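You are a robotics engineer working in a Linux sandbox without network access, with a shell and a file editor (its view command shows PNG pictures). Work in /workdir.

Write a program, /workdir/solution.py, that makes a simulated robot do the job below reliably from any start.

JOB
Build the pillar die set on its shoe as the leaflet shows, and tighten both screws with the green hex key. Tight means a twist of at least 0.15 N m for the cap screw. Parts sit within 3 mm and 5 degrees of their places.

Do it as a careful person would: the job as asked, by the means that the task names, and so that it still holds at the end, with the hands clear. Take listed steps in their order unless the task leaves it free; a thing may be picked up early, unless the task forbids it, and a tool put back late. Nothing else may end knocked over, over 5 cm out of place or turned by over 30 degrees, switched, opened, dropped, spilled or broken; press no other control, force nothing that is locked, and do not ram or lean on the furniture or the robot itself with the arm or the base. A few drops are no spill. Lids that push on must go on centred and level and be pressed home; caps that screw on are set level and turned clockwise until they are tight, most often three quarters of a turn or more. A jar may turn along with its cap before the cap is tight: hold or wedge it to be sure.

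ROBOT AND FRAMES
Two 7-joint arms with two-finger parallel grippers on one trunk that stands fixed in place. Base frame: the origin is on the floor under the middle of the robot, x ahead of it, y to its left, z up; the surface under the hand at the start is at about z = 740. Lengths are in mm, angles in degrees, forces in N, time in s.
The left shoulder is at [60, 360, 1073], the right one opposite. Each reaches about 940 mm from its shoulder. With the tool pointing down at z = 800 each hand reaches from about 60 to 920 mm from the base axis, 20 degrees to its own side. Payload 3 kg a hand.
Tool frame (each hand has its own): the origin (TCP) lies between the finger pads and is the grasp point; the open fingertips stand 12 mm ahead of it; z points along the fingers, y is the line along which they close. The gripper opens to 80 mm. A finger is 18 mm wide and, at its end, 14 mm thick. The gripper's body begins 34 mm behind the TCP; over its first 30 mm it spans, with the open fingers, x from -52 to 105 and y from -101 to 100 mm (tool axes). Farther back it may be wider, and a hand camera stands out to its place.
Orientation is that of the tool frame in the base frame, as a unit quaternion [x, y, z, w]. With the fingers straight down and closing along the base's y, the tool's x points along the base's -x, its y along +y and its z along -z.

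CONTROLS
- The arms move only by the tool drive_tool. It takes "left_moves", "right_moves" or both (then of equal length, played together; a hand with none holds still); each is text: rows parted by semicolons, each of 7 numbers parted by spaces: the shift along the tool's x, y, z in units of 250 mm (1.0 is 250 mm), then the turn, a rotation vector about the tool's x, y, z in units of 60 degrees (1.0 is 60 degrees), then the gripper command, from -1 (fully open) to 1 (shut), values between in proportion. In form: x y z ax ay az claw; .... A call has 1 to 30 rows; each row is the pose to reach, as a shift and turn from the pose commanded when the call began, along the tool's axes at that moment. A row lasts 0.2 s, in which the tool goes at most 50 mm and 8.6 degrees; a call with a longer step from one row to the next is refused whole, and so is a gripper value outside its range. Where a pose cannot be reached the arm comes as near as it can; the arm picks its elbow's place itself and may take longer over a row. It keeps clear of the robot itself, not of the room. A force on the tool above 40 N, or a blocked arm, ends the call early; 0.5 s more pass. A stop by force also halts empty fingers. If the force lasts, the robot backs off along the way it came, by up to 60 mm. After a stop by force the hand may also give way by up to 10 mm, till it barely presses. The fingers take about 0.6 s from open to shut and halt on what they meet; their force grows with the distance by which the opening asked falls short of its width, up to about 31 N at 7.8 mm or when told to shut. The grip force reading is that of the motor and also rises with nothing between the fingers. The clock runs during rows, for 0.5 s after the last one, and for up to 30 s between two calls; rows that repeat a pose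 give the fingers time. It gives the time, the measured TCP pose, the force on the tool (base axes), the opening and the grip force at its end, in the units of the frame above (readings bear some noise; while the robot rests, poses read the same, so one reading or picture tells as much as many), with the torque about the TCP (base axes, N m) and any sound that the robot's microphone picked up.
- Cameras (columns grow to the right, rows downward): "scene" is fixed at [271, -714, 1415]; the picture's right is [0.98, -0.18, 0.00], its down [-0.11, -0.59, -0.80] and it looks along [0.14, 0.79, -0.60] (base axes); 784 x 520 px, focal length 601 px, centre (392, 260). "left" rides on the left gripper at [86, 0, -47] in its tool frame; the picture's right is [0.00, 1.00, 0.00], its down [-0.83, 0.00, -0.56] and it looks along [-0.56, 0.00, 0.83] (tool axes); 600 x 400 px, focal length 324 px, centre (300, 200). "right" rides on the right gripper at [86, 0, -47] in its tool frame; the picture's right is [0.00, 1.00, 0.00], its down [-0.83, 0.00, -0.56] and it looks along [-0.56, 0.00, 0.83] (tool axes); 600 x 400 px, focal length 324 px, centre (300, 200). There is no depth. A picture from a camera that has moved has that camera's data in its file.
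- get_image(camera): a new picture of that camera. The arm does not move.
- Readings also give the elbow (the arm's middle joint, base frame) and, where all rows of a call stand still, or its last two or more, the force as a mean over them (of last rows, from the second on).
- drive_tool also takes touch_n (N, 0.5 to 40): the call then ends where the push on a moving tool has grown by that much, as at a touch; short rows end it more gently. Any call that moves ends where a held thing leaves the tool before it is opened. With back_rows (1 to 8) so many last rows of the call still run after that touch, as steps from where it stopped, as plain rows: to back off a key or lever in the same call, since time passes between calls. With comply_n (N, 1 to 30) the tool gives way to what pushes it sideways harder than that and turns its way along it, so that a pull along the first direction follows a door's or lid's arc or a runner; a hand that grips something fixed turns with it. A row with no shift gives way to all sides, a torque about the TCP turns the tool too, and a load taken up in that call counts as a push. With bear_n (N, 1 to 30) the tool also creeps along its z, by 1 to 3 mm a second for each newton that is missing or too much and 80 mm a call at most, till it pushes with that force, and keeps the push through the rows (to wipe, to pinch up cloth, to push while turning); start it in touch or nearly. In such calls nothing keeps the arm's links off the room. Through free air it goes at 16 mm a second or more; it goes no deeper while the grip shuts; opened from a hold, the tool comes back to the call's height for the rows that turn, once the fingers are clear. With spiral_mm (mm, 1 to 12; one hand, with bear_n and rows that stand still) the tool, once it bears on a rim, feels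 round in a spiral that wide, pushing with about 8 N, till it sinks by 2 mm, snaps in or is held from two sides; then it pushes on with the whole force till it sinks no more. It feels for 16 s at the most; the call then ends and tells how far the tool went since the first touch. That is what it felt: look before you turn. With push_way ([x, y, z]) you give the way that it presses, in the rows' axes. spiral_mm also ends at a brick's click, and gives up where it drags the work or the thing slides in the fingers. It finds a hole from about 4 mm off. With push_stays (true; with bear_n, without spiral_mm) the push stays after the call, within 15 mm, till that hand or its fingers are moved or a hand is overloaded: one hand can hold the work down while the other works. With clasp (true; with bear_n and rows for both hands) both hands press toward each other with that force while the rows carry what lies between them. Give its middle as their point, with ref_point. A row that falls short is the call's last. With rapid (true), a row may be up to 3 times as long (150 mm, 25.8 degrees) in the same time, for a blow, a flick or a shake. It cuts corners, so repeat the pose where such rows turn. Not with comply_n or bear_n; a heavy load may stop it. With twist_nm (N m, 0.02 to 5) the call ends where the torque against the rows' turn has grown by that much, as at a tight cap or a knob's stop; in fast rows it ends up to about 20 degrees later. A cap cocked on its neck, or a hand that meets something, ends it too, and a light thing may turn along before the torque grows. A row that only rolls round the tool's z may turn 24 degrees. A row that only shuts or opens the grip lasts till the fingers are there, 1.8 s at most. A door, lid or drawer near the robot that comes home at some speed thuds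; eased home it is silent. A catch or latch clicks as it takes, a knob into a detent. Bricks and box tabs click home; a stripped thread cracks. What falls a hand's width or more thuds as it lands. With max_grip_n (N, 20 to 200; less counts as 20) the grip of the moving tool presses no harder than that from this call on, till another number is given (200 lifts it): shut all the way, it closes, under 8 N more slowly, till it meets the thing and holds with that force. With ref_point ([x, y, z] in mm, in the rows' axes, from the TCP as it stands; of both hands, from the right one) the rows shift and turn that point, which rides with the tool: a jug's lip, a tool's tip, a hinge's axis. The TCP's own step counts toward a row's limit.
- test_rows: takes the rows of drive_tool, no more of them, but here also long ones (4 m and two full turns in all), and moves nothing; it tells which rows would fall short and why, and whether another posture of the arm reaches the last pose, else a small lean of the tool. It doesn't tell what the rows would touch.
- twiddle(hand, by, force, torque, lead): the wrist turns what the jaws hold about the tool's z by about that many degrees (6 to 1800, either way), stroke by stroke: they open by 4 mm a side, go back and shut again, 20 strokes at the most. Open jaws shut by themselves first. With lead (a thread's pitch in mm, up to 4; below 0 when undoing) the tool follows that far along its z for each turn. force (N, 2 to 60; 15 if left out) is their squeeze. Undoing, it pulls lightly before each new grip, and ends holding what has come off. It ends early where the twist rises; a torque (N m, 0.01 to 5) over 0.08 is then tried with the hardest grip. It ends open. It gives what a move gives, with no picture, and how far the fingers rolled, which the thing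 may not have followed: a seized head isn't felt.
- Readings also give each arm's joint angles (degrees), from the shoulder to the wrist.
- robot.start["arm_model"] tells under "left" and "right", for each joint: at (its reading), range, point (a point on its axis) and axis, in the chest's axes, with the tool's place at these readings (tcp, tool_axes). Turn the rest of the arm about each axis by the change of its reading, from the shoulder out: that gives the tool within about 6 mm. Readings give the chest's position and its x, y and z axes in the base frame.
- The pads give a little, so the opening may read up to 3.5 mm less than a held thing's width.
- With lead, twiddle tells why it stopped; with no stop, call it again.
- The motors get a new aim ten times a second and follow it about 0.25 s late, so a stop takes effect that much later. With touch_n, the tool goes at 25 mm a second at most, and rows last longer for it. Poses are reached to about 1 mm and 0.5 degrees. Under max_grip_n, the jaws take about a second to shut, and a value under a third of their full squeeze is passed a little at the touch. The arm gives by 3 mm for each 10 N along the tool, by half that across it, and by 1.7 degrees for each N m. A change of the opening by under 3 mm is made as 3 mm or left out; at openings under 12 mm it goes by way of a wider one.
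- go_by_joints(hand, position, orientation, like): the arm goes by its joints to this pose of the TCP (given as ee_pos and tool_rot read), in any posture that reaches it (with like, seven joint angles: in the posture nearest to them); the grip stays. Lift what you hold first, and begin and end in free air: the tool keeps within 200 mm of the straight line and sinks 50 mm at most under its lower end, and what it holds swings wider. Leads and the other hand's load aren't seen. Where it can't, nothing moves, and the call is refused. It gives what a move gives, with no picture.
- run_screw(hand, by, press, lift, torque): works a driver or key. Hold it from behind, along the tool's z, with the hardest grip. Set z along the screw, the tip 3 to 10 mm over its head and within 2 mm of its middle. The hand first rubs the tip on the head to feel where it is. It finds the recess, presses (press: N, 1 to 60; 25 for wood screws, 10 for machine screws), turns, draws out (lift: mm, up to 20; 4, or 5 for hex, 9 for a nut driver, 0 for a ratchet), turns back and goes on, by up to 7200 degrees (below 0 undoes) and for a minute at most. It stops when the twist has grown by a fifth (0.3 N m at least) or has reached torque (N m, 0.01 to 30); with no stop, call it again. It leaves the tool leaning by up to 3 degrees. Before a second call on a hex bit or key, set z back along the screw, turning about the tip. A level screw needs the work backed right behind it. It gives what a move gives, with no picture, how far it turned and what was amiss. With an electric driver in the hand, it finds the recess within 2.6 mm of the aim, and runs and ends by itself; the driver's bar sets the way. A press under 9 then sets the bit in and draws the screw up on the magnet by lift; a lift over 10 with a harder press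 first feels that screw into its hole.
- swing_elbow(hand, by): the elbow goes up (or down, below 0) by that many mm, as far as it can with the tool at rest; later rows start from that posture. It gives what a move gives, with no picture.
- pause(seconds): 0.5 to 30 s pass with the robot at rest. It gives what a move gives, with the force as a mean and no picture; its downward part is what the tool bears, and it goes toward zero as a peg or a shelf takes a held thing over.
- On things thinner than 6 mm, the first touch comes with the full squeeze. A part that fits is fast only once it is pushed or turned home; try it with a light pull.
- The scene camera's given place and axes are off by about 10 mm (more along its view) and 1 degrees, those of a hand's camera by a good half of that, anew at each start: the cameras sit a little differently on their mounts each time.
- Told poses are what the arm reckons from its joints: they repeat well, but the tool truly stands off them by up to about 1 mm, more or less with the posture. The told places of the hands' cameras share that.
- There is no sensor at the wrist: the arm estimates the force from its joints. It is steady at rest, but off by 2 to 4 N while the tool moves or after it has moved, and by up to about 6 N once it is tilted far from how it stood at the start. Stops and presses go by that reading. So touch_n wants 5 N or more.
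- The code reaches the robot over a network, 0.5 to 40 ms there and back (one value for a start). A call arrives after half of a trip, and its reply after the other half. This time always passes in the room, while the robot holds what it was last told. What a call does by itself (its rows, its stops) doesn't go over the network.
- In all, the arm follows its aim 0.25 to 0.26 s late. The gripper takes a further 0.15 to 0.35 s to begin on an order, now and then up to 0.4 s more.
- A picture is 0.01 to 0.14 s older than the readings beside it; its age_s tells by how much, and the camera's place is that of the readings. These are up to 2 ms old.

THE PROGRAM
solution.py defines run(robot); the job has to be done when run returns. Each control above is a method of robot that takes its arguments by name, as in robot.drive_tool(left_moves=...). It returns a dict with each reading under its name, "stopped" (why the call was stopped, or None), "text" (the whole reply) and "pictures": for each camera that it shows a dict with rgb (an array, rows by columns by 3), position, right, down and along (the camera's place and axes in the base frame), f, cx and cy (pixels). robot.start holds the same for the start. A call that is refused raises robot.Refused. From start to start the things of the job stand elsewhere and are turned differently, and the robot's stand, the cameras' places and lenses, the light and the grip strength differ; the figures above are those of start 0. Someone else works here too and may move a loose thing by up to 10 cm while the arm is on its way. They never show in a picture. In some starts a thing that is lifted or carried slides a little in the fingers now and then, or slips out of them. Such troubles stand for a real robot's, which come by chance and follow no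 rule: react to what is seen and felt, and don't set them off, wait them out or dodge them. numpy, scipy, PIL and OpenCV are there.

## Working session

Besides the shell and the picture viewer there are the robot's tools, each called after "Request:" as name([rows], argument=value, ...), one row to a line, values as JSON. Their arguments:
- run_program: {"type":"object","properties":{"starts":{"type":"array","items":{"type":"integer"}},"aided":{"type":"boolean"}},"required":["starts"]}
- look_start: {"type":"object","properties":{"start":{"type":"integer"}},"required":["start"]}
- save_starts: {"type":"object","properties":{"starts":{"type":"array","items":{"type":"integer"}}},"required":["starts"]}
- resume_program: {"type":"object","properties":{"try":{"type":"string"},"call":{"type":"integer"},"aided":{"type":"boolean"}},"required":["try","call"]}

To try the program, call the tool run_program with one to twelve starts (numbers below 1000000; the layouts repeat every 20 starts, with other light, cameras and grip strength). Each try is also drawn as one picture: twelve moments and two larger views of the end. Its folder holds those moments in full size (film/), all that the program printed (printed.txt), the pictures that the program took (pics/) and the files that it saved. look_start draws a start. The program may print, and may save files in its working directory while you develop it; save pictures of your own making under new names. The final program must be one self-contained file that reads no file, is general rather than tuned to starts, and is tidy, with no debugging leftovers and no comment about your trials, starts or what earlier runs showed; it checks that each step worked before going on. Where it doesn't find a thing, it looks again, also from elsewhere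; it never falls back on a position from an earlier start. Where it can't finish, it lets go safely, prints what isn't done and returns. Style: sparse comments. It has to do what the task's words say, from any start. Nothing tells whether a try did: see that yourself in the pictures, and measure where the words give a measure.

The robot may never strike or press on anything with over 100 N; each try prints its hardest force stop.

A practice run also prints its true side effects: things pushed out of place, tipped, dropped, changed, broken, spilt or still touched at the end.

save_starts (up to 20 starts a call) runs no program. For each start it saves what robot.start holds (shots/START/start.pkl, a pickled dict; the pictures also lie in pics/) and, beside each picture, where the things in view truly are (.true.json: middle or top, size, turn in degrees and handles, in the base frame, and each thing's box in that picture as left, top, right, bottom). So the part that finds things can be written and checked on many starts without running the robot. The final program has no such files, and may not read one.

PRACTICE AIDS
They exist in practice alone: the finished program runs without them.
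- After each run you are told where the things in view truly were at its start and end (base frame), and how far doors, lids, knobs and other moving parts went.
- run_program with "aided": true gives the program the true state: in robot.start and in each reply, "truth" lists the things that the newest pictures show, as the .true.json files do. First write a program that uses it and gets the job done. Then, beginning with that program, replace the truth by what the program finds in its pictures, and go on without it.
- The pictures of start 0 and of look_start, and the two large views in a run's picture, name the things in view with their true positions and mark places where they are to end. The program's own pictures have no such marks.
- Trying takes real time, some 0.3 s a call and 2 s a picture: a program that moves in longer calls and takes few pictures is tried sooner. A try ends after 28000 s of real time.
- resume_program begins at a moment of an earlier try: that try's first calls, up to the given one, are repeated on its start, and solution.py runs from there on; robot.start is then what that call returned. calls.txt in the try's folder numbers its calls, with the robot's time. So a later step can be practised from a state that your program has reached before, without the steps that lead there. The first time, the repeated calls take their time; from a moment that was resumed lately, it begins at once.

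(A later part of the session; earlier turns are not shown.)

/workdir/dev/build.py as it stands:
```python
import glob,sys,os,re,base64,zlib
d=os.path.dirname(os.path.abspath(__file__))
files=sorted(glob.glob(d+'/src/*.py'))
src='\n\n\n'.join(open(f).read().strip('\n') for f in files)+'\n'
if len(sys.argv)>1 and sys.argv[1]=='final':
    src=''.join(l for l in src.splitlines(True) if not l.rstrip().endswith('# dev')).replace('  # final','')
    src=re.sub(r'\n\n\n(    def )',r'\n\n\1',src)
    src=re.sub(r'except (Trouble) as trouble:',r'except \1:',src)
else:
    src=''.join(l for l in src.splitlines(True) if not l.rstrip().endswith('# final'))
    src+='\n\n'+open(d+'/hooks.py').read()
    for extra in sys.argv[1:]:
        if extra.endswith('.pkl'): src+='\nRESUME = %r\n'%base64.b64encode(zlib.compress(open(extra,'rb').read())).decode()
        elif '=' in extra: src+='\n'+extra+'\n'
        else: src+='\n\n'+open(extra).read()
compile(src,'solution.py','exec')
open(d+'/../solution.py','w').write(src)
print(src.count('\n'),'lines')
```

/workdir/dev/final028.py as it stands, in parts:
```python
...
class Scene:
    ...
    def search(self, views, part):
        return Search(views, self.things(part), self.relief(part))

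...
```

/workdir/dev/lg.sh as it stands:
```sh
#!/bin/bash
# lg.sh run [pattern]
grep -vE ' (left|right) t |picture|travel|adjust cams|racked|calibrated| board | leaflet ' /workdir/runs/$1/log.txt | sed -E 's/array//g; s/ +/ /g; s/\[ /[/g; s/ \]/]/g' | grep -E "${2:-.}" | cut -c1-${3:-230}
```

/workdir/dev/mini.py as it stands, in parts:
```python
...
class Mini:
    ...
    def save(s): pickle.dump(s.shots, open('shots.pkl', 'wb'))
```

View /tmp/m189.png

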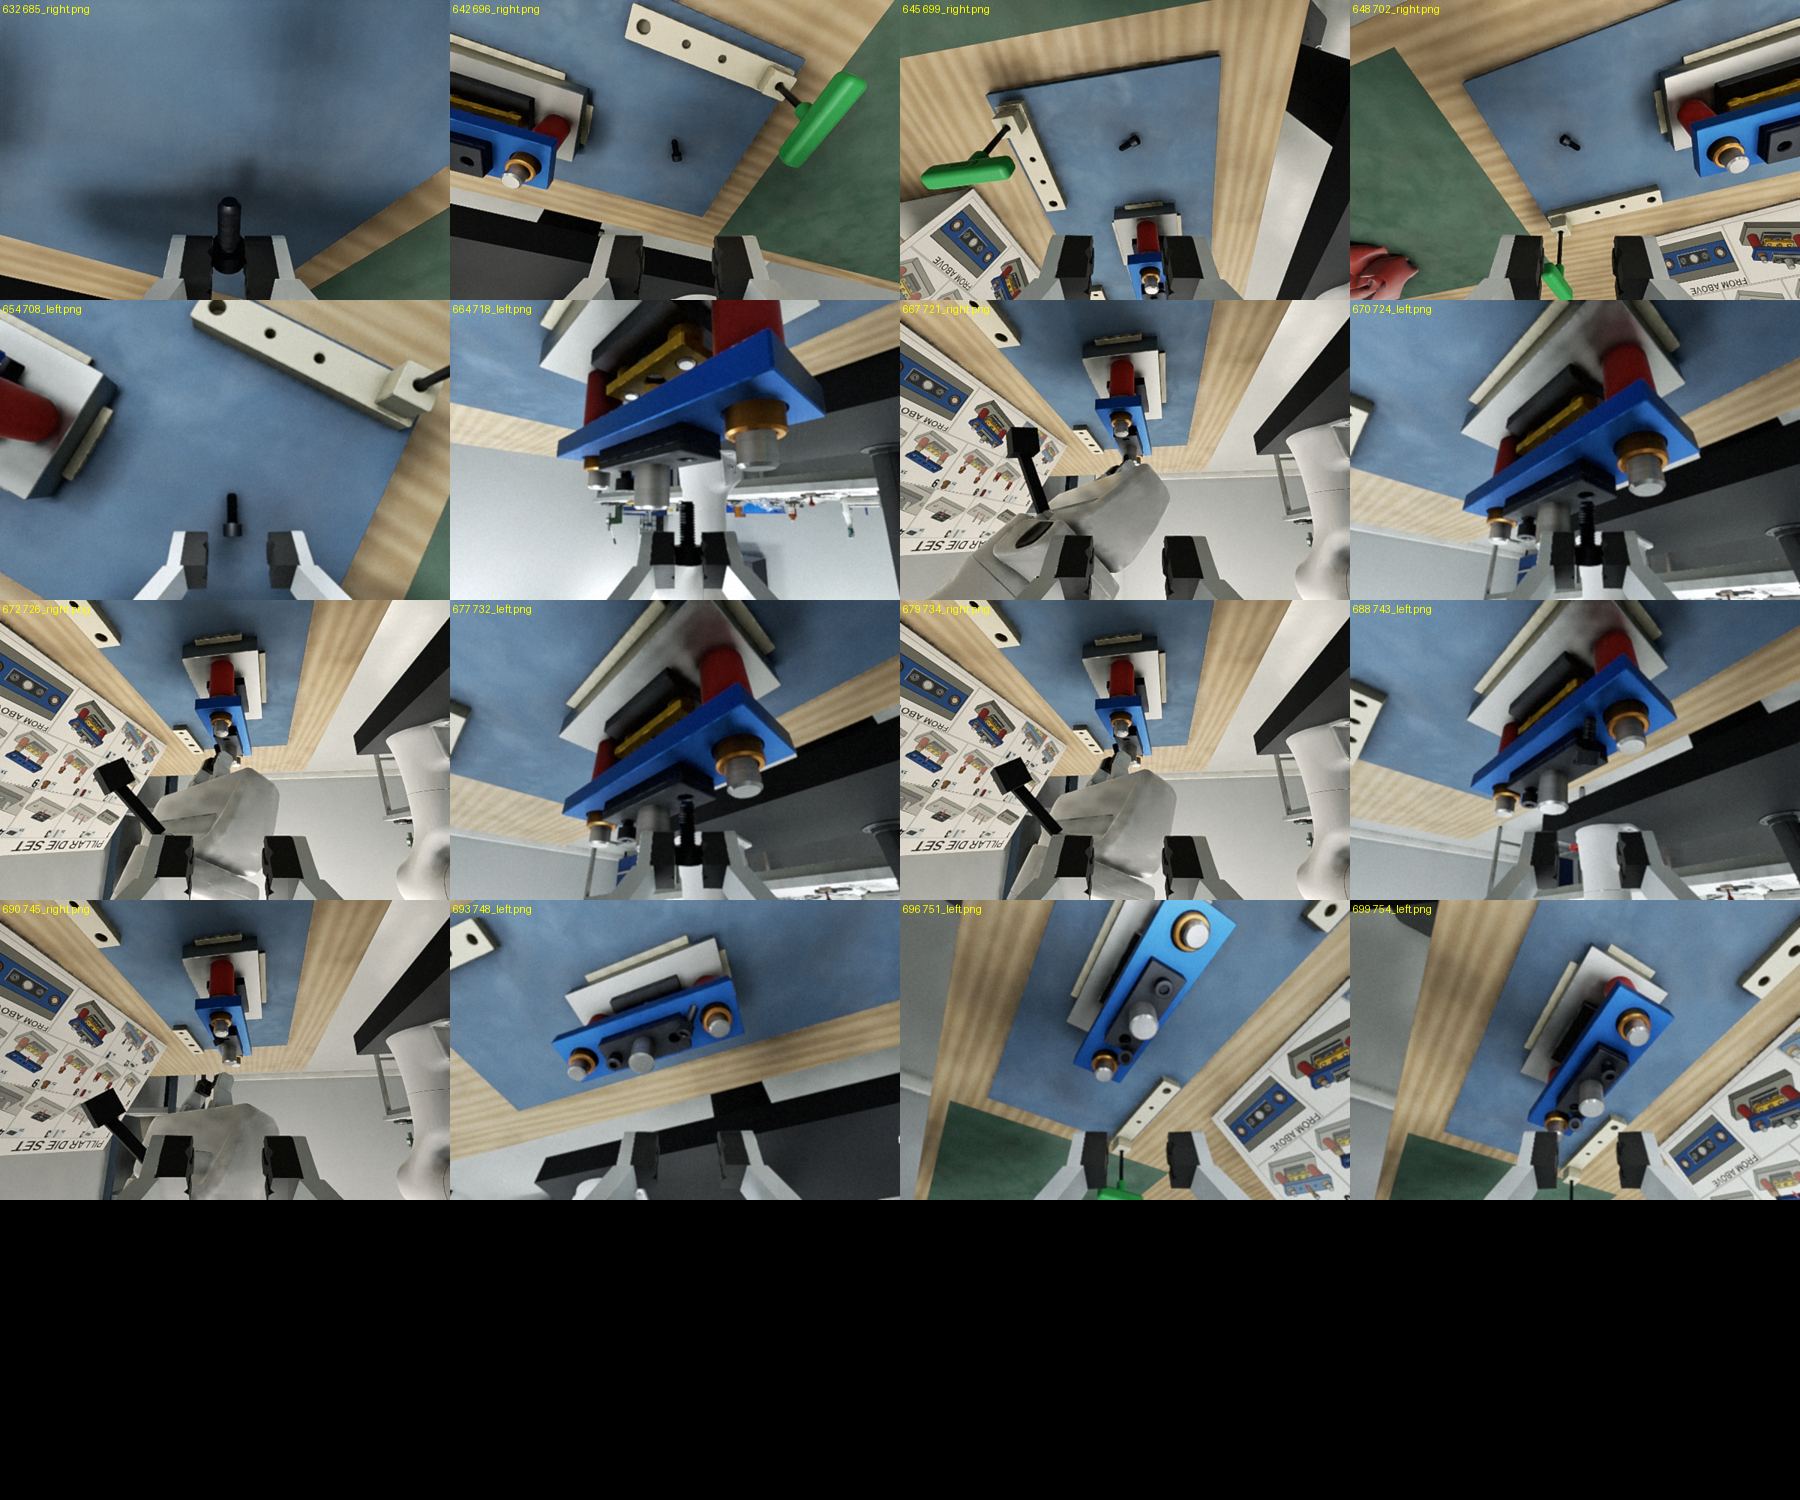

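```bash
cd /workdir/dev; cat hooks.py; cat src/34_find.py; sed -n '30,60p' src/14_kinds.py; cat src/32_relief.py
```

```text
import pickle as _pickle, time as _time, traceback as _tb, base64 as _b64, zlib as _zlib
np.set_printoptions(precision=2, suppress=True, linewidth=300, legacy='1.25')
_LOG = None
_VIEWS = []
_T0 = _time.time()
_CALLS = [0]
def note(*a):
    global _LOG
    if OFFLINE:
        if VERBOSE: print(*a)
        return
    if _LOG is None: _LOG = open('log.txt', 'a', buffering=1)
    print('%6.1f c%d' % (_time.time() - _T0, _CALLS[0]), *a, file=_LOG)
def keep(view, picture):
    view.index = len(_VIEWS); _VIEWS.append(0)
    note('picture', view.index, view.arm.side)
    if not OFFLINE:
        with open('views.pkl', 'ab') as f:
            _pickle.dump(dict(index=view.index, side=view.arm.side, picture={**picture, 'rgb': cv2.imencode('.png', np.asarray(picture['rgb'], 'u1'))[1]}, told=view.told, bench=view.arm.bench, lens=view.arm.lens, gain=view.arm.gain, width=view.arm.width, screens=[T for _, T in view.screens]), f)
def _shapes():
    return {**{k.name: k.shape for k in SITES}, 'shoe': SHOE, 'board': BOARD, 'racks': RACKS, 'nest': NEST, 'leaflet': LEAFLET}
def sketch(views, bodies):
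    if OFFLINE: return
    names = {id(s): n for n, s in _shapes().items()}
    with open('sketch.pkl', 'ab') as f:
        _pickle.dump(([(v.index, v.camera) for v in views], [(names[id(s)], T) for s, T in bodies]), f)
def dump(name, obj):
    if not OFFLINE: _pickle.dump(obj, open(name, 'wb'))
def show(pl):
    if pl is None: return 'none'
    t=lambda T:'%3.0f/%4.0f'%(angle(T[:3,2],-Z)*np.sign(T[2,0]+1e-6),heading(-T[:3,0]))
    return '%4.1f %s g%.1f w%2.0f pick %.1f %s o%2.0f place %.1f %s %s t%.0f'%(pl.cost,pl.arm.side[0],pl.grip.cost,pl.grip.width,pl.pick.cost,t(pl.pick.tool),pl.pick.opening,pl.place.cost,t(pl.place.tool),pl.place.part[:3,3].round().astype(int),angle(pl.place.part[:3,2],Z))
class _Abort(BaseException): pass
class _Counted:
    def __init__(s, robot, start=None):
        s._r = robot; s.Refused = robot.Refused; s.start = start or robot.start
    def __getattr__(s, n):
        f = getattr(s._r, n)
        def call(**k):
            _CALLS[0] += 1
            if not OFFLINE and _time.time() - _T0 > LIMIT: note('ABORT'); raise _Abort('real time limit')
            return f(**k)
        return call
def _plain(o): return {k: v for k, v in vars(o).items() if k not in ('robot', 'linkage', 'kind', 'load', 'guide', 'part', 'cell', 'scene', 'steps', 'parts', 'leaflet', 'fitter', 'driver', 'key')}
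def checkpoint(job, label=''):
    if OFFLINE: return
    start = dict(job.cell.robot.start); start['pictures'] = {k: {**p, 'rgb': None} for k, p in start['pictures'].items()}
    P = job.scene.parts
    st = dict(start=start, calls=_CALLS[0], views=len(_VIEWS), arms=[_plain(a) for a in job.cell.arms], parts=[_plain(p) for p in P], scene=_plain(job.scene), job=_plain(job),
              leaflet=[T for _, T in job.scene.leaflet], steps=[P.index(s.part) if s.part else None for s in job.steps], tight=[s.tight for s in job.steps], socket=[s.socket for s in job.steps])
    dump('state_%04d.pkl' % _CALLS[0], st); note('CHECKPOINT', _CALLS[0], label)
def restored(robot, st):
    job = Job(_Counted(robot, st['start'])); _CALLS[0] = st['calls']; _VIEWS.extend([0] * st['views'])
    for o, d in [*zip(job.cell.arms, st['arms']), *zip(job.scene.parts, st['parts']), (job.scene, st['scene']), (job, st['job'])]: vars(o).update(d)
    for p in job.scene.parts:
        if p.last is not None and p.last.ndim == 1: p.last = pose(p.last)
    job.scene.leaflet = [(LEAFLET, T) for T in st['leaflet']]
    for s, k in zip(job.steps, st['steps']): s.part = None if k is None else job.scene.parts[k]
    for s, k in zip(job.steps, st.get('tight', ())): s.tight = k
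    for s, k in zip(job.steps, st.get('socket', ())): s.socket = k
    job.scene.update()
    return job
OFFLINE = False
VERBOSE = False
RESUME = None
UPTO = 99
LIMIT = 6300
def started(robot):
    return restored(robot, _pickle.loads(_zlib.decompress(_b64.b64decode(RESUME)))) if RESUME else Job(_Counted(robot))
# ---------------------------------------------------------------- finding parts

BOARD_COLOUR = np.array([96, 115, 136])
SURE, CLEAR, LIKELY, DOUBTFUL = 0.6, 0.55, 0.47, 0.4


def ramp(x, a, b):
    return np.clip((x - a) / (b - a), 0, 1)


def standing_out(light):
    """How much each pixel differs from its surroundings. Bare steel mirrors the board, and shows by this alone."""
    return np.abs(light - cv2.medianBlur(np.uint8(40 * light + 0.5), 41) / np.float32(40))


def likeness(view, colour):
    """For each pixel, how much it looks like that colour, up to 255; the board's colour sets the white balance."""
    if colour not in view.maps:
        r, g, b = np.log(cv2.GaussianBlur(view.rgb * np.float32(view.arm.gain), (0, 0), 0.8) + 10).transpose(2, 0, 1)
        rg, gb, light = r - g, g - b, (r + g + b) / 3
        red, tint = ramp(rg - gb, 0.3, 0.55), np.hypot(rg, gb + 0.02)
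        dark = np.maximum(ramp(light, 4.1, 3.7) * ramp(tint, 0.3, 0.18), ramp(light, 3.5, 3.2) * ramp(tint, 0.6, 0.4))
        share = {
            'red': lambda: red,
            'bronze': lambda: ramp(rg + gb + 0.3 * ramp(light, 4.4, 3.6), 0.55, 0.85) * ramp(rg - 0.2 * gb, 0.05, 0.15) * (1 - red),
            'yellow': lambda: ramp(gb - rg, 0.25, 0.45) * ramp(rg, -0.2, -0.08),
            'gold': lambda: ramp(gb - rg, 0.15, 0.35) * ramp(rg, -0.2, -0.08),
            'blue': lambda: ramp(-rg - gb, 0.55, 0.8),
            'green': lambda: ramp(-rg, 0.3, 0.5) * ramp(gb, 0.1, 0.3),
            'black': lambda: np.maximum(dark, ramp(tint, 0.16, 0.08) * ramp(light, 5.1, 4.6)),
            'steel': lambda: np.max([ramp(light, 4.3, 3.9) * ramp(tint + 0.3 * gb, 0.45, 0.3), ramp(np.hypot(0.6 * rg - 0.02, gb), 0.17, 0.1),
                                     ramp(standing_out(light), 0.07, 0.18) * ramp(tint + 0.3 * gb, 0.4, 0.28)], axis=0),
            'white': lambda: ramp(tint, 0.2, 0.12) * ramp(light, 4.5, 4.8),
        }[colour]()
        view.maps[colour] = np.uint8(255 * share)
    return view.maps[colour]


def balance(arm, views):
    x, y = np.mgrid[-120:60:6, -280:281:6].reshape(2, -1)
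    points = np.c_[x, y, 0 * x][np.abs(y) > 105]
    pixels = [v.sample(v.rgb, v.project(points)[0])[v.shows(points)] for v in views]
    arm.gain = BOARD_COLOUR / np.median(np.vstack(pixels), 0)


def open_pixels(view, things):
    """1 where the view isn't taken up by the fingers or the given things."""
    mask = np.zeros(view.rgb.shape[:2], np.uint8)
    mask[2:-2, 2:-2] = 1
    for shape, T in view.screens + things:
        for s in shape.solids:
            corners = apply(T, s.corners())
            depth = (corners - view.eye) @ view.camera[:3, 2] - 15
            ahead, behind = corners[depth > 0], corners[depth <= 0, None]
            cuts = ahead + (behind - ahead) * (depth[depth > 0] / (depth[depth > 0] - depth[depth <= 0, None]))[..., None]
            if len(ahead):
                uv = view.project(np.vstack([ahead, *cuts]))[0]
                cv2.fillConvexPoly(mask, cv2.convexHull(uv.round().astype(np.int32)), 0)
    return cv2.erode(mask, disc(1.5))


class Search:
    """Looks for parts in some views, given the things that are known to be there."""

    def __init__(self, views, things, relief):
        self.views, self.things, self.relief = views, things, relief
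        self.open = {view: open_pixels(view, things) for view in views}

    def mean(self, colour, points, views):
        """The summed likeness at the points over the views, and the number of views that count for each."""
        total, count = 0, 0
        for view in views:
            uv, depth = view.project(points)
            weight = view.sample(self.open[view], uv) * (depth > 20) * np.minimum(300 / depth, 1.5)
            total, count = total + weight * view.sample(likeness(view, colour), uv) / 255, count + weight
        return total, count

    def seeds(self, kind, middle, reach):
        cell = 3
        x, y = np.mgrid[-reach[0]:reach[0] + 1:cell, -reach[1]:reach[1] + 1:cell]
        points = np.stack([x + middle[0], y + middle[1], 0.0 * x], -1)
        half = np.sort(np.ptp(kind.shape.corners, axis=0)) / 2
        points[..., 2] = self.relief.at(points) + min(half[0], 9)
        total, count = self.mean(kind.colour, points, self.views)
        share = (on_table(points) * total / (count + 0.4)).astype(np.float32) ** 2
        size = max(np.sqrt(half[1] * half[2]) * 0.55, 4) / cell
        score = cv2.GaussianBlur(share, (0, 0), size) - 0.8 * cv2.GaussianBlur(share, (0, 0), 2.5 * size)
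        peaks = np.argwhere((score == cv2.dilate(score, disc(size + 2))) & (score > 0.03))
        return [points[i, j] for i, j in sorted(peaks, key=lambda ij: -score[tuple(ij)]) if not self.on_leaflet(points[i, j])]

    def best_views(self, point, n=5):
        ball = point + 8 * np.vstack([np.eye(3), -np.eye(3)[:2]])
        seen = [(view.shows(ball, self.things, 10).mean() / view.project(point)[1], i) for i, view in enumerate(self.views)]
        return [self.views[i] for share, i in sorted(seen, reverse=True)[:n] if share > 0]

    def coloured(self, kind, flesh, views):
        """The likeness and the weight of the views, summed over each set of a part's inner points."""
        sums = [self.mean(colour, flesh[..., kind.flesh_colours == colour, :], views) for colour in set(kind.flesh_colours)]
        return sum(total.sum(-1) for total, _ in sums), sum(count.sum(-1) for _, count in sums)

    def lay(self, kind, turns, spots, views):
        """Lowers the part, in each of the turns, onto each of its spots; gives the best pose of each turn and its score."""
        hulls = kind.skin[::max(len(kind.skin) // 70, 1)] @ turns.transpose(0, 2, 1)
        places = spots - np.array([self.relief.headroom(hull + spot[:, None], -2) for hull, spot in zip(hulls, spots)])[..., None] * Z
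        total, count = self.coloured(kind, (kind.flesh @ turns.transpose(0, 2, 1))[:, None] + places[:, :, None], views)
        doubt = 0.15 * count.max() + 1
        score = (total + 0.4 * doubt) / (count + doubt)
        return places[np.arange(len(turns)), score.argmax(1)], score.max(1)

    def guesses(self, kind, seed, views):
        """Ways in which the part may rest at the seed, flat or leaning on a step; those that fit its colours best."""
        ring = (kind.shape.radius + 10) * np.array([turn(Z, a)[:3, 0] for a in range(0, 360, 15)])
        downhill = -np.minimum(self.relief.at(seed + ring), self.relief.at(seed) + 16) @ unit(ring)
        leans = [np.eye(4)] + [turn(np.cross(Z, downhill), a) for a in (14, 28, 42) if np.linalg.norm(downhill) > 8]
        turns = []
        for rest in kind.rests:
            upright = abs(rest[2, 2]) > 0.999
            yaws = [0] if kind.round and upright else range(0, 180 if upright else 360, 10 if kind.shape.radius > 35 else 15)
            turns += [(lean @ turn(Z, yaw) @ rest)[:3, :3] for yaw in yaws for lean in leans]
        turns = np.array(turns)
        grid = np.array([(i, j, 0) for i in range(-2, 3) for j in range(-2, 3) if i * i + j * j < 6])
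        places, apart = np.tile(seed, (len(turns), 1)), max(kind.shape.radius / 4.5, 4.5)
        for kept in (150, 100, 60):
            places, score = self.lay(kind, turns, places[:, None] + apart * grid, views[:4])
            order = np.argsort(-score)[:kept]
            turns, places, score, apart = turns[order], places[order], score[order], apart / 2.5
        found = []
        for R, place in zip(turns[score > max(0.3, score[0] - 0.22)], places):
            if len(found) < 14 and all(np.dot(misfit(kind, pose(place, R), other), (2, 1)) > 22 for other in found):
                found.append(pose(place, R))
        return found

    def near(self, T):
        return [(BOARD, np.eye(4))] + [(shape, place) for shape, place in self.things
                                       if np.linalg.norm(place[:3, 3] - T[:3, 3]) < shape.radius + 160]

    def on_leaflet(self, point):
        return point[2] > 12 and any(shape.distance(apply(inv(T), point)) < 30 for shape, T in self.things if shape is LEAFLET)

    def merit(self, kind, T, views):
        if self.on_leaflet(T[:3, 3]) or not on_table(T[:3, 3]):
            return 0
        total, count = self.coloured(kind, apply(T, kind.flesh), views)
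        afloat = max(self.relief.headroom(apply(T, kind.skin), 2), -self.relief.headroom(apply(T, kind.skin), -3))
        return support(kind.shape, T, views, self.near(T)) * ramp(total / (count + 8), 0.1, 0.6) * ramp(afloat, 16, 3)

    def refine(self, kind, T, views, reaches=(6, 5, 4, 3)):
        T = kind.tidy(fit(kind.shape, T, views, stiffness(5, 12), self.near(T), reaches)[0])
        return self.merit(kind, T, views), T

    def polish(self, kind, T, views):
        """Fits again from slightly different poses, and lays the part flat where it seems to lie so."""
        best = self.refine(kind, T, views, (3, 3, 2, 2))
        for _ in range(4):
            T = best[1]
            along = T[:3, 2 if kind.round else 1]
            starts = [T, shifted(T, 3 * along), shifted(T, -3 * along), self.levelled(kind, T, 25)]
            again = max((self.refine(kind, start, views, (4, 3, 3, 2, 2)) for start in starts), key=first)
            best, gain = max(best, again, key=first), again[0] - best[0]
            if gain < 0.02:
                break
        T = self.levelled(kind, best[1], 7)
        T = fit(kind.shape, T, views, stiffness([3, 3, 0.05], [0.05, 0.05, 8]), self.near(T), (3, 2, 2))[0]
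        return max(best, (self.merit(kind, T, views) * 1.1, kind.tidy(T)), key=first)

    def levelled(self, kind, T, within):
        downs = [S[:3, :3] @ -rest[2, :3] for rest in kind.rests for S in kind.symmetries()]
        down = max((T[:3, :3] @ down for down in downs), key=lambda down: -down[2])
        if angle(down, -Z) > within:
            return T
        T = pose(T[:3, 3], swing(down, -Z)[:3, :3] @ T[:3, :3])
        return shifted(T, -Z * self.relief.headroom(apply(T, kind.skin), -3))

    def seated(self, kind, seat):
        """How well the views show the part at a seat that holds it, and its pose there."""
        views, best = self.best_views(apply(seat, 0.7 * kind.top * Z)), (0, seat)
        for yaw in sorted(range(-84, 91, 12), key=abs) if kind is KEY else [0]:
            for start in wobbles(kind, seat @ turn(Z, yaw)) if best[0] < LIKELY else ():
                T = fit(kind.shape, start, views, stiffness(1, [1, 1, 4]), self.near(seat), (3, 3, 2, 2))[0]
                best = max(best, (support(kind.shape, T, views, self.near(T)), T), key=first)
        return best

    def absent(self, kind, T):
        views = [v for v in self.views if v.project(T[:3, 3])[1] < 380 and v.shows(apply(T, kind.flesh), self.things, 12).mean() > 0.85]
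        if not views:
            return False
        T = fit(kind.shape, T, views, stiffness(1.5, 3), self.near(T), (3, 2))[0]
        return support(kind.shape, T, views, self.near(T)) < 0.27

    def find(self, kind, middle=(0, 0), reach=(270, 420), hints=()):
        """The best pose for a part of that kind near the middle, and before it its merit, from 0 to 1."""
        best = 0, None
        for seed in [*hints, *self.seeds(kind, middle, reach)[:8]]:
            views = self.best_views(seed[:3, 3] if seed.ndim == 2 else seed)
            if views and best[0] < SURE:
                guesses = [seed] if seed.ndim == 2 else self.guesses(kind, seed, views)
                rough = sorted((self.refine(kind, T, views[:4]) for T in guesses), key=first, reverse=True)
                best = max([best] + [self.polish(kind, T, views) for merit, T in rough[:3] if merit > max(0.22, 0.75 * rough[0][0])],
                           key=first)
        return best


def wobbles(kind, seat):
    """The seat and, for the key, the poses to which it may lean in its holder."""
    foot = pose((kind.bottom + 10) * Z)
    return [seat] + [seat @ foot @ turn(turn(Z, way)[:3, 0], lean) @ inv(foot)
                     for lean, apart in ((2.5, 45), (5, 24)) for way in range(0, 360, apart) if kind is KEY]


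def is_seated(kind, T, seat):
    foot = kind.bottom * Z
    return np.linalg.norm(apply(T, foot) - apply(seat, foot)) < 2.5 and angle(T[:3, 2], seat[:3, 2]) < 8


def misfit(kind, A, B):
    """How far two placements of a part differ in mm and degrees, its symmetry aside."""
    mm = np.linalg.norm(A[:3, 3] - B[:3, 3])
    if kind.round:
        degrees = angle(A[:3, 2], B[:3, 2])
        return mm, min(degrees, 180 - degrees) if kind.reversible else degrees
    return mm, min(gap(A @ S, B)[1] for S in kind.symmetries())
            foot = self.weight_at - (face[:3] @ self.weight_at + face[3]) * face[:3]
            x, y, z = np.abs(face[:3]) * [1, 1, -1 if self.reversible or face[2] < 0 else 1]
            down = np.array([np.hypot(x, y), 0, z] if self.round else [x, y, z])
            if (faces[:, :3] @ foot + faces[:, 3]).max() < 1e-6 and all(angle(down, d) > 8 for d in downs):
                downs.append(down)
        return [swing(down, -Z) for down in sorted(downs, key=lambda d: d[2])]

    def steady(self, rest):
        """Whether the part is worth putting down so: not on its head, and not on a slender end."""
        return rest[2, 2] > -0.3 and not (self.round and rest[2, 2] > 0.9 and self.shape.solids[-1].half[0] < 9)

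    def symmetries(self, step=15):
        spins = [turn(Z, a) for a in range(0, 360, step if self.round else 180)]
        return np.array(spins + [turn(Y, 180) @ S for S in spins if self.reversible])

    def tidy(self, T):
        """The same placement, with a reversible part's z upward and a round part's y level."""
        T = T @ turn(Y, 180) if self.reversible and T[2, 2] < 0 else T
        if self.round:
            T = shifted(turn(Z, heading(T[:3, 2])) @ turn(Y, angle(T[:3, 2], Z)), T[:3, 3])
        return T


DOWEL = Kind('dowel', 'steel', rod(9.8, -22.5, 22.5), reversible=True)
PILLAR = Kind('guide pillar', 'steel', rod(15.8, -56, 56, bevel=1.5), reversible=True)
DIE_PLATE = Kind('die plate', 'black', block(51.4, 77.4, -6, 6, holes=((0, 0, 12), *pair(DOWEL_Y, 6))), reversible=True)
BUTTON = Kind('die button', 'steel', rod(21.3, -10, 10, bore=12.2, sink=0.6), reversible=True)
BRIDGE = Kind('stripper bridge', 'yellow', block(28, 76, 2.2, 9, holes=((0, 0, 6.3), *pair(DOWEL_Y, 5.2)), sink=0.8),
              *[rod(19.5, -9, 2.2, at=(0, y), bore=10.4, sink=0.8) for y in (-DOWEL_Y, DOWEL_Y)])
SPRING = Kind('spring', 'red', rod(29.7, -25, 25, bore=16.9, bevel=1.7, sink=1.4), reversible=True)
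BUSH = Kind('guide bush', 'bronze', rod(30.2, -15, -10, bore=16.9, sink=0.8), rod(23.4, -10, 15, bore=16.9, bevel=1.8, sink=0.8))
# ---------------------------------------------------------------- what stands in the way

FINGER_SKIN, HAND_SKIN = skin(FINGER, 4.5), skin(HAND, 11)
HAND_SKIN = HAND_SKIN[HAND_SKIN[:, 2] > -200]


class Relief:
    """The height of everything on the table, on a grid of millimetres."""
    ORIGIN, SIZE = np.array([-450, -750]), (1100, 1500)

    def __init__(self, things):
        self.height = np.full(self.SIZE, TABLE, np.float32)
        self.grown = {}
        for shape, T in things:
            back = inv(T)
            for s in shape.solids:
                corners = apply(T, s.corners())[:, :2] - self.ORIGIN
                (i0, j0), (i1, j1) = np.clip([corners.min(0) - 1, corners.max(0) + 3], 0, self.SIZE).astype(int)
                i, j = np.mgrid[i0:i1, j0:j1]
                enter, leave = s.span(apply(back, np.stack([i + self.ORIGIN[0], j + self.ORIGIN[1], 0 * i + 900], -1)), -back[:3, 2])
                window = self.height[i0:i1, j0:j1]
                np.maximum(window, np.where(enter < leave, 900 - enter, TABLE), out=window)

    def at(self, points, margin=0):
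        """The greatest height within margin of each point; the least for a margin below 0."""
        cell = 1 if margin < 10 else 5
        if margin not in self.grown:
            coarse = cv2.dilate(self.height, np.ones((cell, cell), np.uint8))[::cell, ::cell]
            self.grown[margin] = (cv2.dilate if margin > 0 else cv2.erode)(coarse, disc(abs(margin) / cell))
        grown = self.grown[margin]
        index = np.clip(((points[..., :2] - self.ORIGIN) / cell + 0.5).astype(int), 0, np.array(grown.shape) - 1)
        return grown[index[..., 0], index[..., 1]]

    def headroom(self, points, margin):
        return (points[..., 2] - self.at(points, margin)).min(-1, initial=np.inf)


def disc(radius):
    r = np.arange(-int(radius), int(radius) + 1)
    return (np.hypot(r[:, None], r) <= radius + 0.01).astype(np.uint8)
```

```bash
cd /workdir/dev; python3 build.py; cd /workdir/runs/028_start195; python3 - <<'E'
import glob,re
from PIL import Image, ImageDraw
fs=sorted(glob.glob('pics/*.png'),key=lambda f:int(re.search(r'(\d+)_',f).group(1)))
W=Image.new('RGB',(3*600,3*400))
for k,f in enumerate(fs[-12:-3]):
    im=Image.open(f).convert('RGB'); ImageDraw.Draw(im).text((3,3),f[5:],fill=(255,255,0))
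    W.paste(im,(k%3*600,k//3*400))
W.save('/tmp/m195.png')
E
```

```text
2384 lines
```

View /tmp/m195.png

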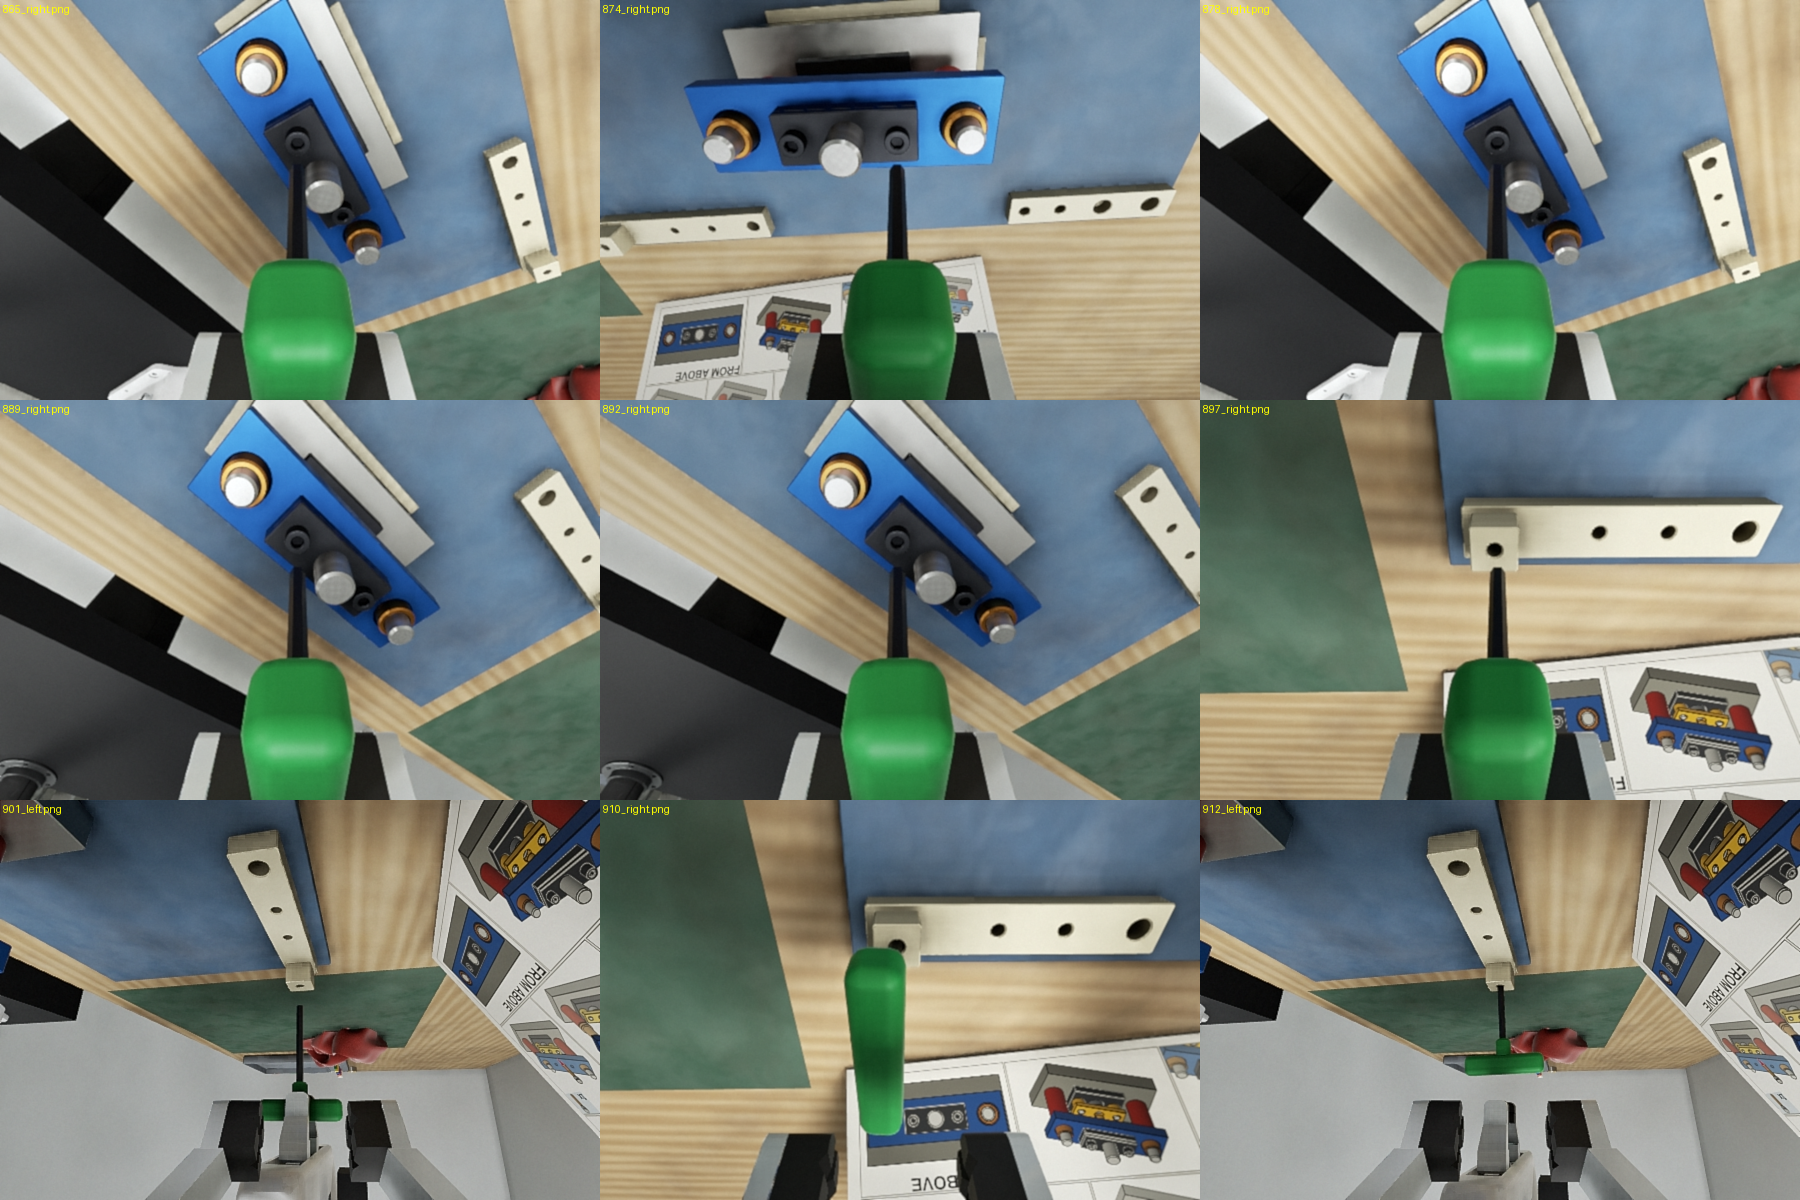

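Request:
run_program(starts=[189])

```text
start 189: the program ran to its end; ended at 1313 s after 892 calls; force stops 0; side effects: none; picture: runs/029_start189/film.png
truly, at the start (base frame, mm): guide pillar middle [607.0, 322.0, 809.0], turned -90.0 degrees; dowel middle [607.0, 237.0, 775.0], turned -90.0 degrees; urethane spring middle [551.0, 257.0, 777.0], turned 80.0 degrees; guide bush middle [404.0, 389.0, 754.0], turned 1.0 degrees; guide pillar middle [607.0, 277.0, 809.0], turned -90.0 degrees; dowel middle [607.0, 203.0, 775.0], turned -90.0 degrees; urethane spring middle [498.0, 251.0, 777.0], turned 123.0 degrees; guide bush middle [376.0, 61.0, 767.0], turned -89.0 degrees; die plate middle [407.0, 265.0, 758.0], turned -90.0 degrees; die button middle [462.0, 184.0, 762.0], turned 162.0 degrees; stripper bridge middle [334.0, -110.0, 749.0], turned -92.0 degrees; blue top plate middle [597.0, 60.0, 759.0], turned -90.0 degrees; headed punch middle [641.0, 249.0, 762.0], turned -33.0 degrees; shank plate middle [387.0, 130.0, 771.0], turned 112.0 degrees; cap screw middle [448.0, -219.0, 757.0], turned 107.0 degrees; cap screw middle [489.0, -139.0, 757.0], turned -145.0 degrees
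truly, at the end (base frame, mm): guide pillar middle [480.0, -4.0, 811.0], turned -169.0 degrees; urethane spring middle [480.0, -3.0, 799.0], turned 31.0 degrees; guide bush middle [480.0, -4.0, 839.0], turned 110.0 degrees; guide pillar middle [480.0, 124.0, 811.0], turned 44.0 degrees; urethane spring middle [480.0, 125.0, 799.0], turned -24.0 degrees; guide bush middle [480.0, 124.0, 839.0], turned 18.0 degrees; die plate middle [480.0, 60.0, 780.0], turned -90.0 degrees; blue top plate middle [480.0, 59.0, 837.0], turned -90.0 degrees; shank plate middle [480.0, 60.0, 863.0], turned 90.0 degrees; cap screw middle [480.0, 86.0, 852.0], turned 8.0 degrees; cap screw middle [480.0, 32.0, 852.0], turned -89.0 degrees; green hex key middle [610.0, -203.0, 818.0], turned 0.0 degrees; die shoe middle [480.0, 60.0, 763.0], turned -90.0 degrees; pillar set board middle [505.0, 60.0, 763.0], turned -90.0 degrees; pillar die set leaflet middle [804.0, 123.0, 873.0], turned -85.0 degrees
The die set is built and both screws are tight.
```

```bash
cd /workdir/dev; cat st.py lib.py dbgfind.py; ./lg.sh 029_start189 'CHECKPOINT|PLAN cap|lowered cap|confirm cap|TROUBLE' 200 | tail -22; cat ../runs/028_start189/pics/718_left.json
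```

```text
from lib import *
class FR:
    class Refused(Exception): pass
    def __init__(s,start): s.start=start
def load_state(run,call):
    st=pickle.load(open(f'../runs/{run}/state_{call:04d}.pkl','rb'))
    return restored(FR(st['start']),st)
import glob,os,pickle,json,sys,time
_d=os.path.dirname(os.path.abspath(__file__))
for _f in sorted(glob.glob(_d+'/src/*.py'))+[_d+'/hooks.py']: exec(compile(open(_f).read(),_f,'exec'))
OFFLINE=True
def tool_of(r,h): return pose(r[h+'_ee_pos'],Rotation.from_quat(r[h+'_tool_rot']).as_matrix())
def draw(view,things,scale=2,crop=None,others=(),rot=True):
    im=cv2.resize(view.rgb.astype('u1'),None,fx=scale,fy=scale,interpolation=cv2.INTER_CUBIC)
    for sh,T in things:
        P,uv,n,l,k=view.trace(sh,T,others)
        for u,kk in zip(uv,k):
            cv2.circle(im,tuple(np.round(((u+0.5)*scale-0.5)*16).astype(int)),10,[(0,255,0),(255,0,255),(255,255,0)][kk],-1,cv2.LINE_AA,4)
    if crop is not None:
        c,r=crop;c=(np.array(c)*scale).astype(int);r=int(r*scale)
        im=cv2.copyMakeBorder(im,r,r,r,r,cv2.BORDER_CONSTANT);c=np.clip(c,0,np.array(im.shape[1::-1])-2*r)
        im=im[c[1]:c[1]+2*r,c[0]:c[0]+2*r]
    return np.ascontiguousarray(im[::-1,::-1]) if rot else im
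def sheet(ims,cols,out='/tmp/m.png'):
    h=max(i.shape[0] for i in ims);w=max(i.shape[1] for i in ims)
    W=np.zeros((h*((len(ims)+cols-1)//cols),w*cols,3),'u1')
    for k,i in enumerate(ims): W[k//cols*h:k//cols*h+i.shape[0],k%cols*w:k%cols*w+i.shape[1]]=i
    cv2.imwrite(out,W[...,::-1])
def label(im,t,y=14):
    cv2.putText(im,t,(3,y),0,.45,(0,0,0),3);cv2.putText(im,t,(3,y),0,.45,(255,255,255),1);return im
np.set_printoptions(precision=2,suppress=True,linewidth=200)
class FakeArm:
    pass
def load_views(run,recal=True):
    d=_d+'/../runs/'+run;out=[];cal=pickle.load(open(d+'/cal.pkl','rb')) if recal and os.path.exists(d+'/cal.pkl') else None
    arms={}
    with open(d+'/views.pkl','rb') as f:
        while True:
            try: r=pickle.load(f)
            except EOFError: break
            pic=dict(r['picture']);pic['rgb']=cv2.imdecode(pic['rgb'],1)
            lens,bench=cal[r['side']][:2] if cal else (r['lens'],r['bench'])
            tool=inv(bench)@r['told']
            scr=[(FINGER,tool@F) for F in finger_poses(r['width'])]
            ch=inv(bench)@r['bench']
            scr+=[(s,ch@T) for s,T in zip((HAND,FINGER,FINGER),(r['screens'][-3:] if len(r['screens'])>3 else []) if len(r['screens'])<7 else r['screens'][2:5])]
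            v=View(pic,tool@lens,scr);a=arms.setdefault(r['side'],FakeArm());a.side=r['side'];a.lens=lens;a.bench=bench;a.gain=r['gain']
            v.arm=a;v.told=r['told'];v.index=r['index'];v.tool=tool;out.append(v)
    return out
def truth_of(layout):
    T={}
    for f in glob.glob(_d+f'/../shots/{layout%20}/pics/*.true.json'):
        for t in json.load(open(f))['things']: T[(t['name'],tuple(t['centre']))]=t
    o=np.array(max((t for t in T.values() if t['name']=='guide pillar'),key=lambda t:t['centre'][1])['centre'])-[102,262,57]
    return [(t['name'],np.array(t['centre'])-o,t['tilt'],t['yaw']) for t in T.values()]
from plan3 import *
def setup(run,label,kind,idx,k=0):
    job=load_state(run,states(run)[label]);sc=job.scene;p=[p for p in sc.parts if p.kind is kind and not p.fitted][k];sc.forget(p)
    allv=load_views(run);vs=[v for v in allv if v.index in idx]
    for v in vs: v.arm.gain=[a for a in job.cell.arms if a.side==v.arm.side][0].gain
    return job,sc,p,vs
def explain(sc,p,vs,middle,reach=(180,180)):
    s=sc.search(vs,p);kind=p.kind
    for seed in s.seeds(kind,middle,reach)[:8]:
        views=s.best_views(seed)
        G=s.guesses(kind,seed,views) if views else []
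        rough=sorted((s.refine(kind,T,views[:4]) for T in G),key=first,reverse=True)
        print('seed',seed,[v.index for v in views],len(G),[(round(m,2),T[:3,3].round(),round(angle(T[:3,2],Z))) for m,T in rough[:3]])
    return s
 364.6 c154 CHECKPOINT 154 die button
 451.7 c191 CHECKPOINT 191 stripper bridge
 632.7 c254 CHECKPOINT 254 guide pillar on the left
 706.0 c284 CHECKPOINT 284 guide pillar on the right
 778.3 c315 CHECKPOINT 315 spring on the left
 911.8 c350 CHECKPOINT 350 spring on the right
1044.1 c380 CHECKPOINT 380 guide bush on the left
1143.7 c409 CHECKPOINT 409 guide bush on the right
1237.6 c439 CHECKPOINT 439 blue top plate
1342.8 c472 CHECKPOINT 472 punch
1415.4 c502 CHECKPOINT 502 shank plate
1503.2 c534 CHECKPOINT 534 cap screw on the left
1506.7 c534 PLAN cap screw on the left [-57.75 -279.07 5.48] 82.0 fit 11.9 r g4.4 w13 pick 8.0 42/ -0 o21 place 3.9 -42/-120 [-26 27 111] t0
1565.6 c556 lowered cap screw on the left to 111.3 aim 111.0 F [-2.9 -1.09 0.6] off [0.24 -0.34]
1574.4 c562 confirm cap screw on the left 0.53 [-24.83 27.82 105.7] lean [0.57 0.76] yaw 0.2 profile [(106, 0.53), (108, 0.33), (111, 0.17), (114, 0.19), (117, 0.16)]
1575.3 c562 CHECKPOINT 562 cap screw on the right
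1576.8 c562 PLAN cap screw on the right [-16.31 -200.31 5.47] 82.0 SET DOWN 11.5 r g2.4 w13 pick 2.7 -2/ 94 o27 place 8.8 -2/-150 [-16 -200 5] t82
1656.5 c594 PLAN cap screw on the right [-20.17 -201.88 5.46] 82.0 fit 8.5 l g3.2 w13 pick 5.5 46/-151 o27 place 2.9 -36/ 135 [-25 -26 111] t0
1721.9 c620 lowered cap screw on the right to 110.9 aim 111.0 F [0.7 1.7 -1.6] off [0.26 0.09]
1732.4 c628 confirm cap screw on the right 0.5 [-25.39 -27.35 105.17] lean [0.83 -1.14] yaw -0.1 profile [(105, 0.5), (108, 0.34), (111, 0.25), (114, 0.19), (117, 0.25)]
1735.4 c628 CHECKPOINT 628 built
3233.4 c868 CHECKPOINT 868 tight
{"position": [554.0, -43.4, 882.7], "right": [-0.7092, -0.705, 0.0007], "down": [-0.166, 0.1679, 0.9717], "along": [-0.6851, 0.6891, -0.236], "f": 324.5, "cx": 300.0, "cy": 200.0, "age_s": 0.105}
```

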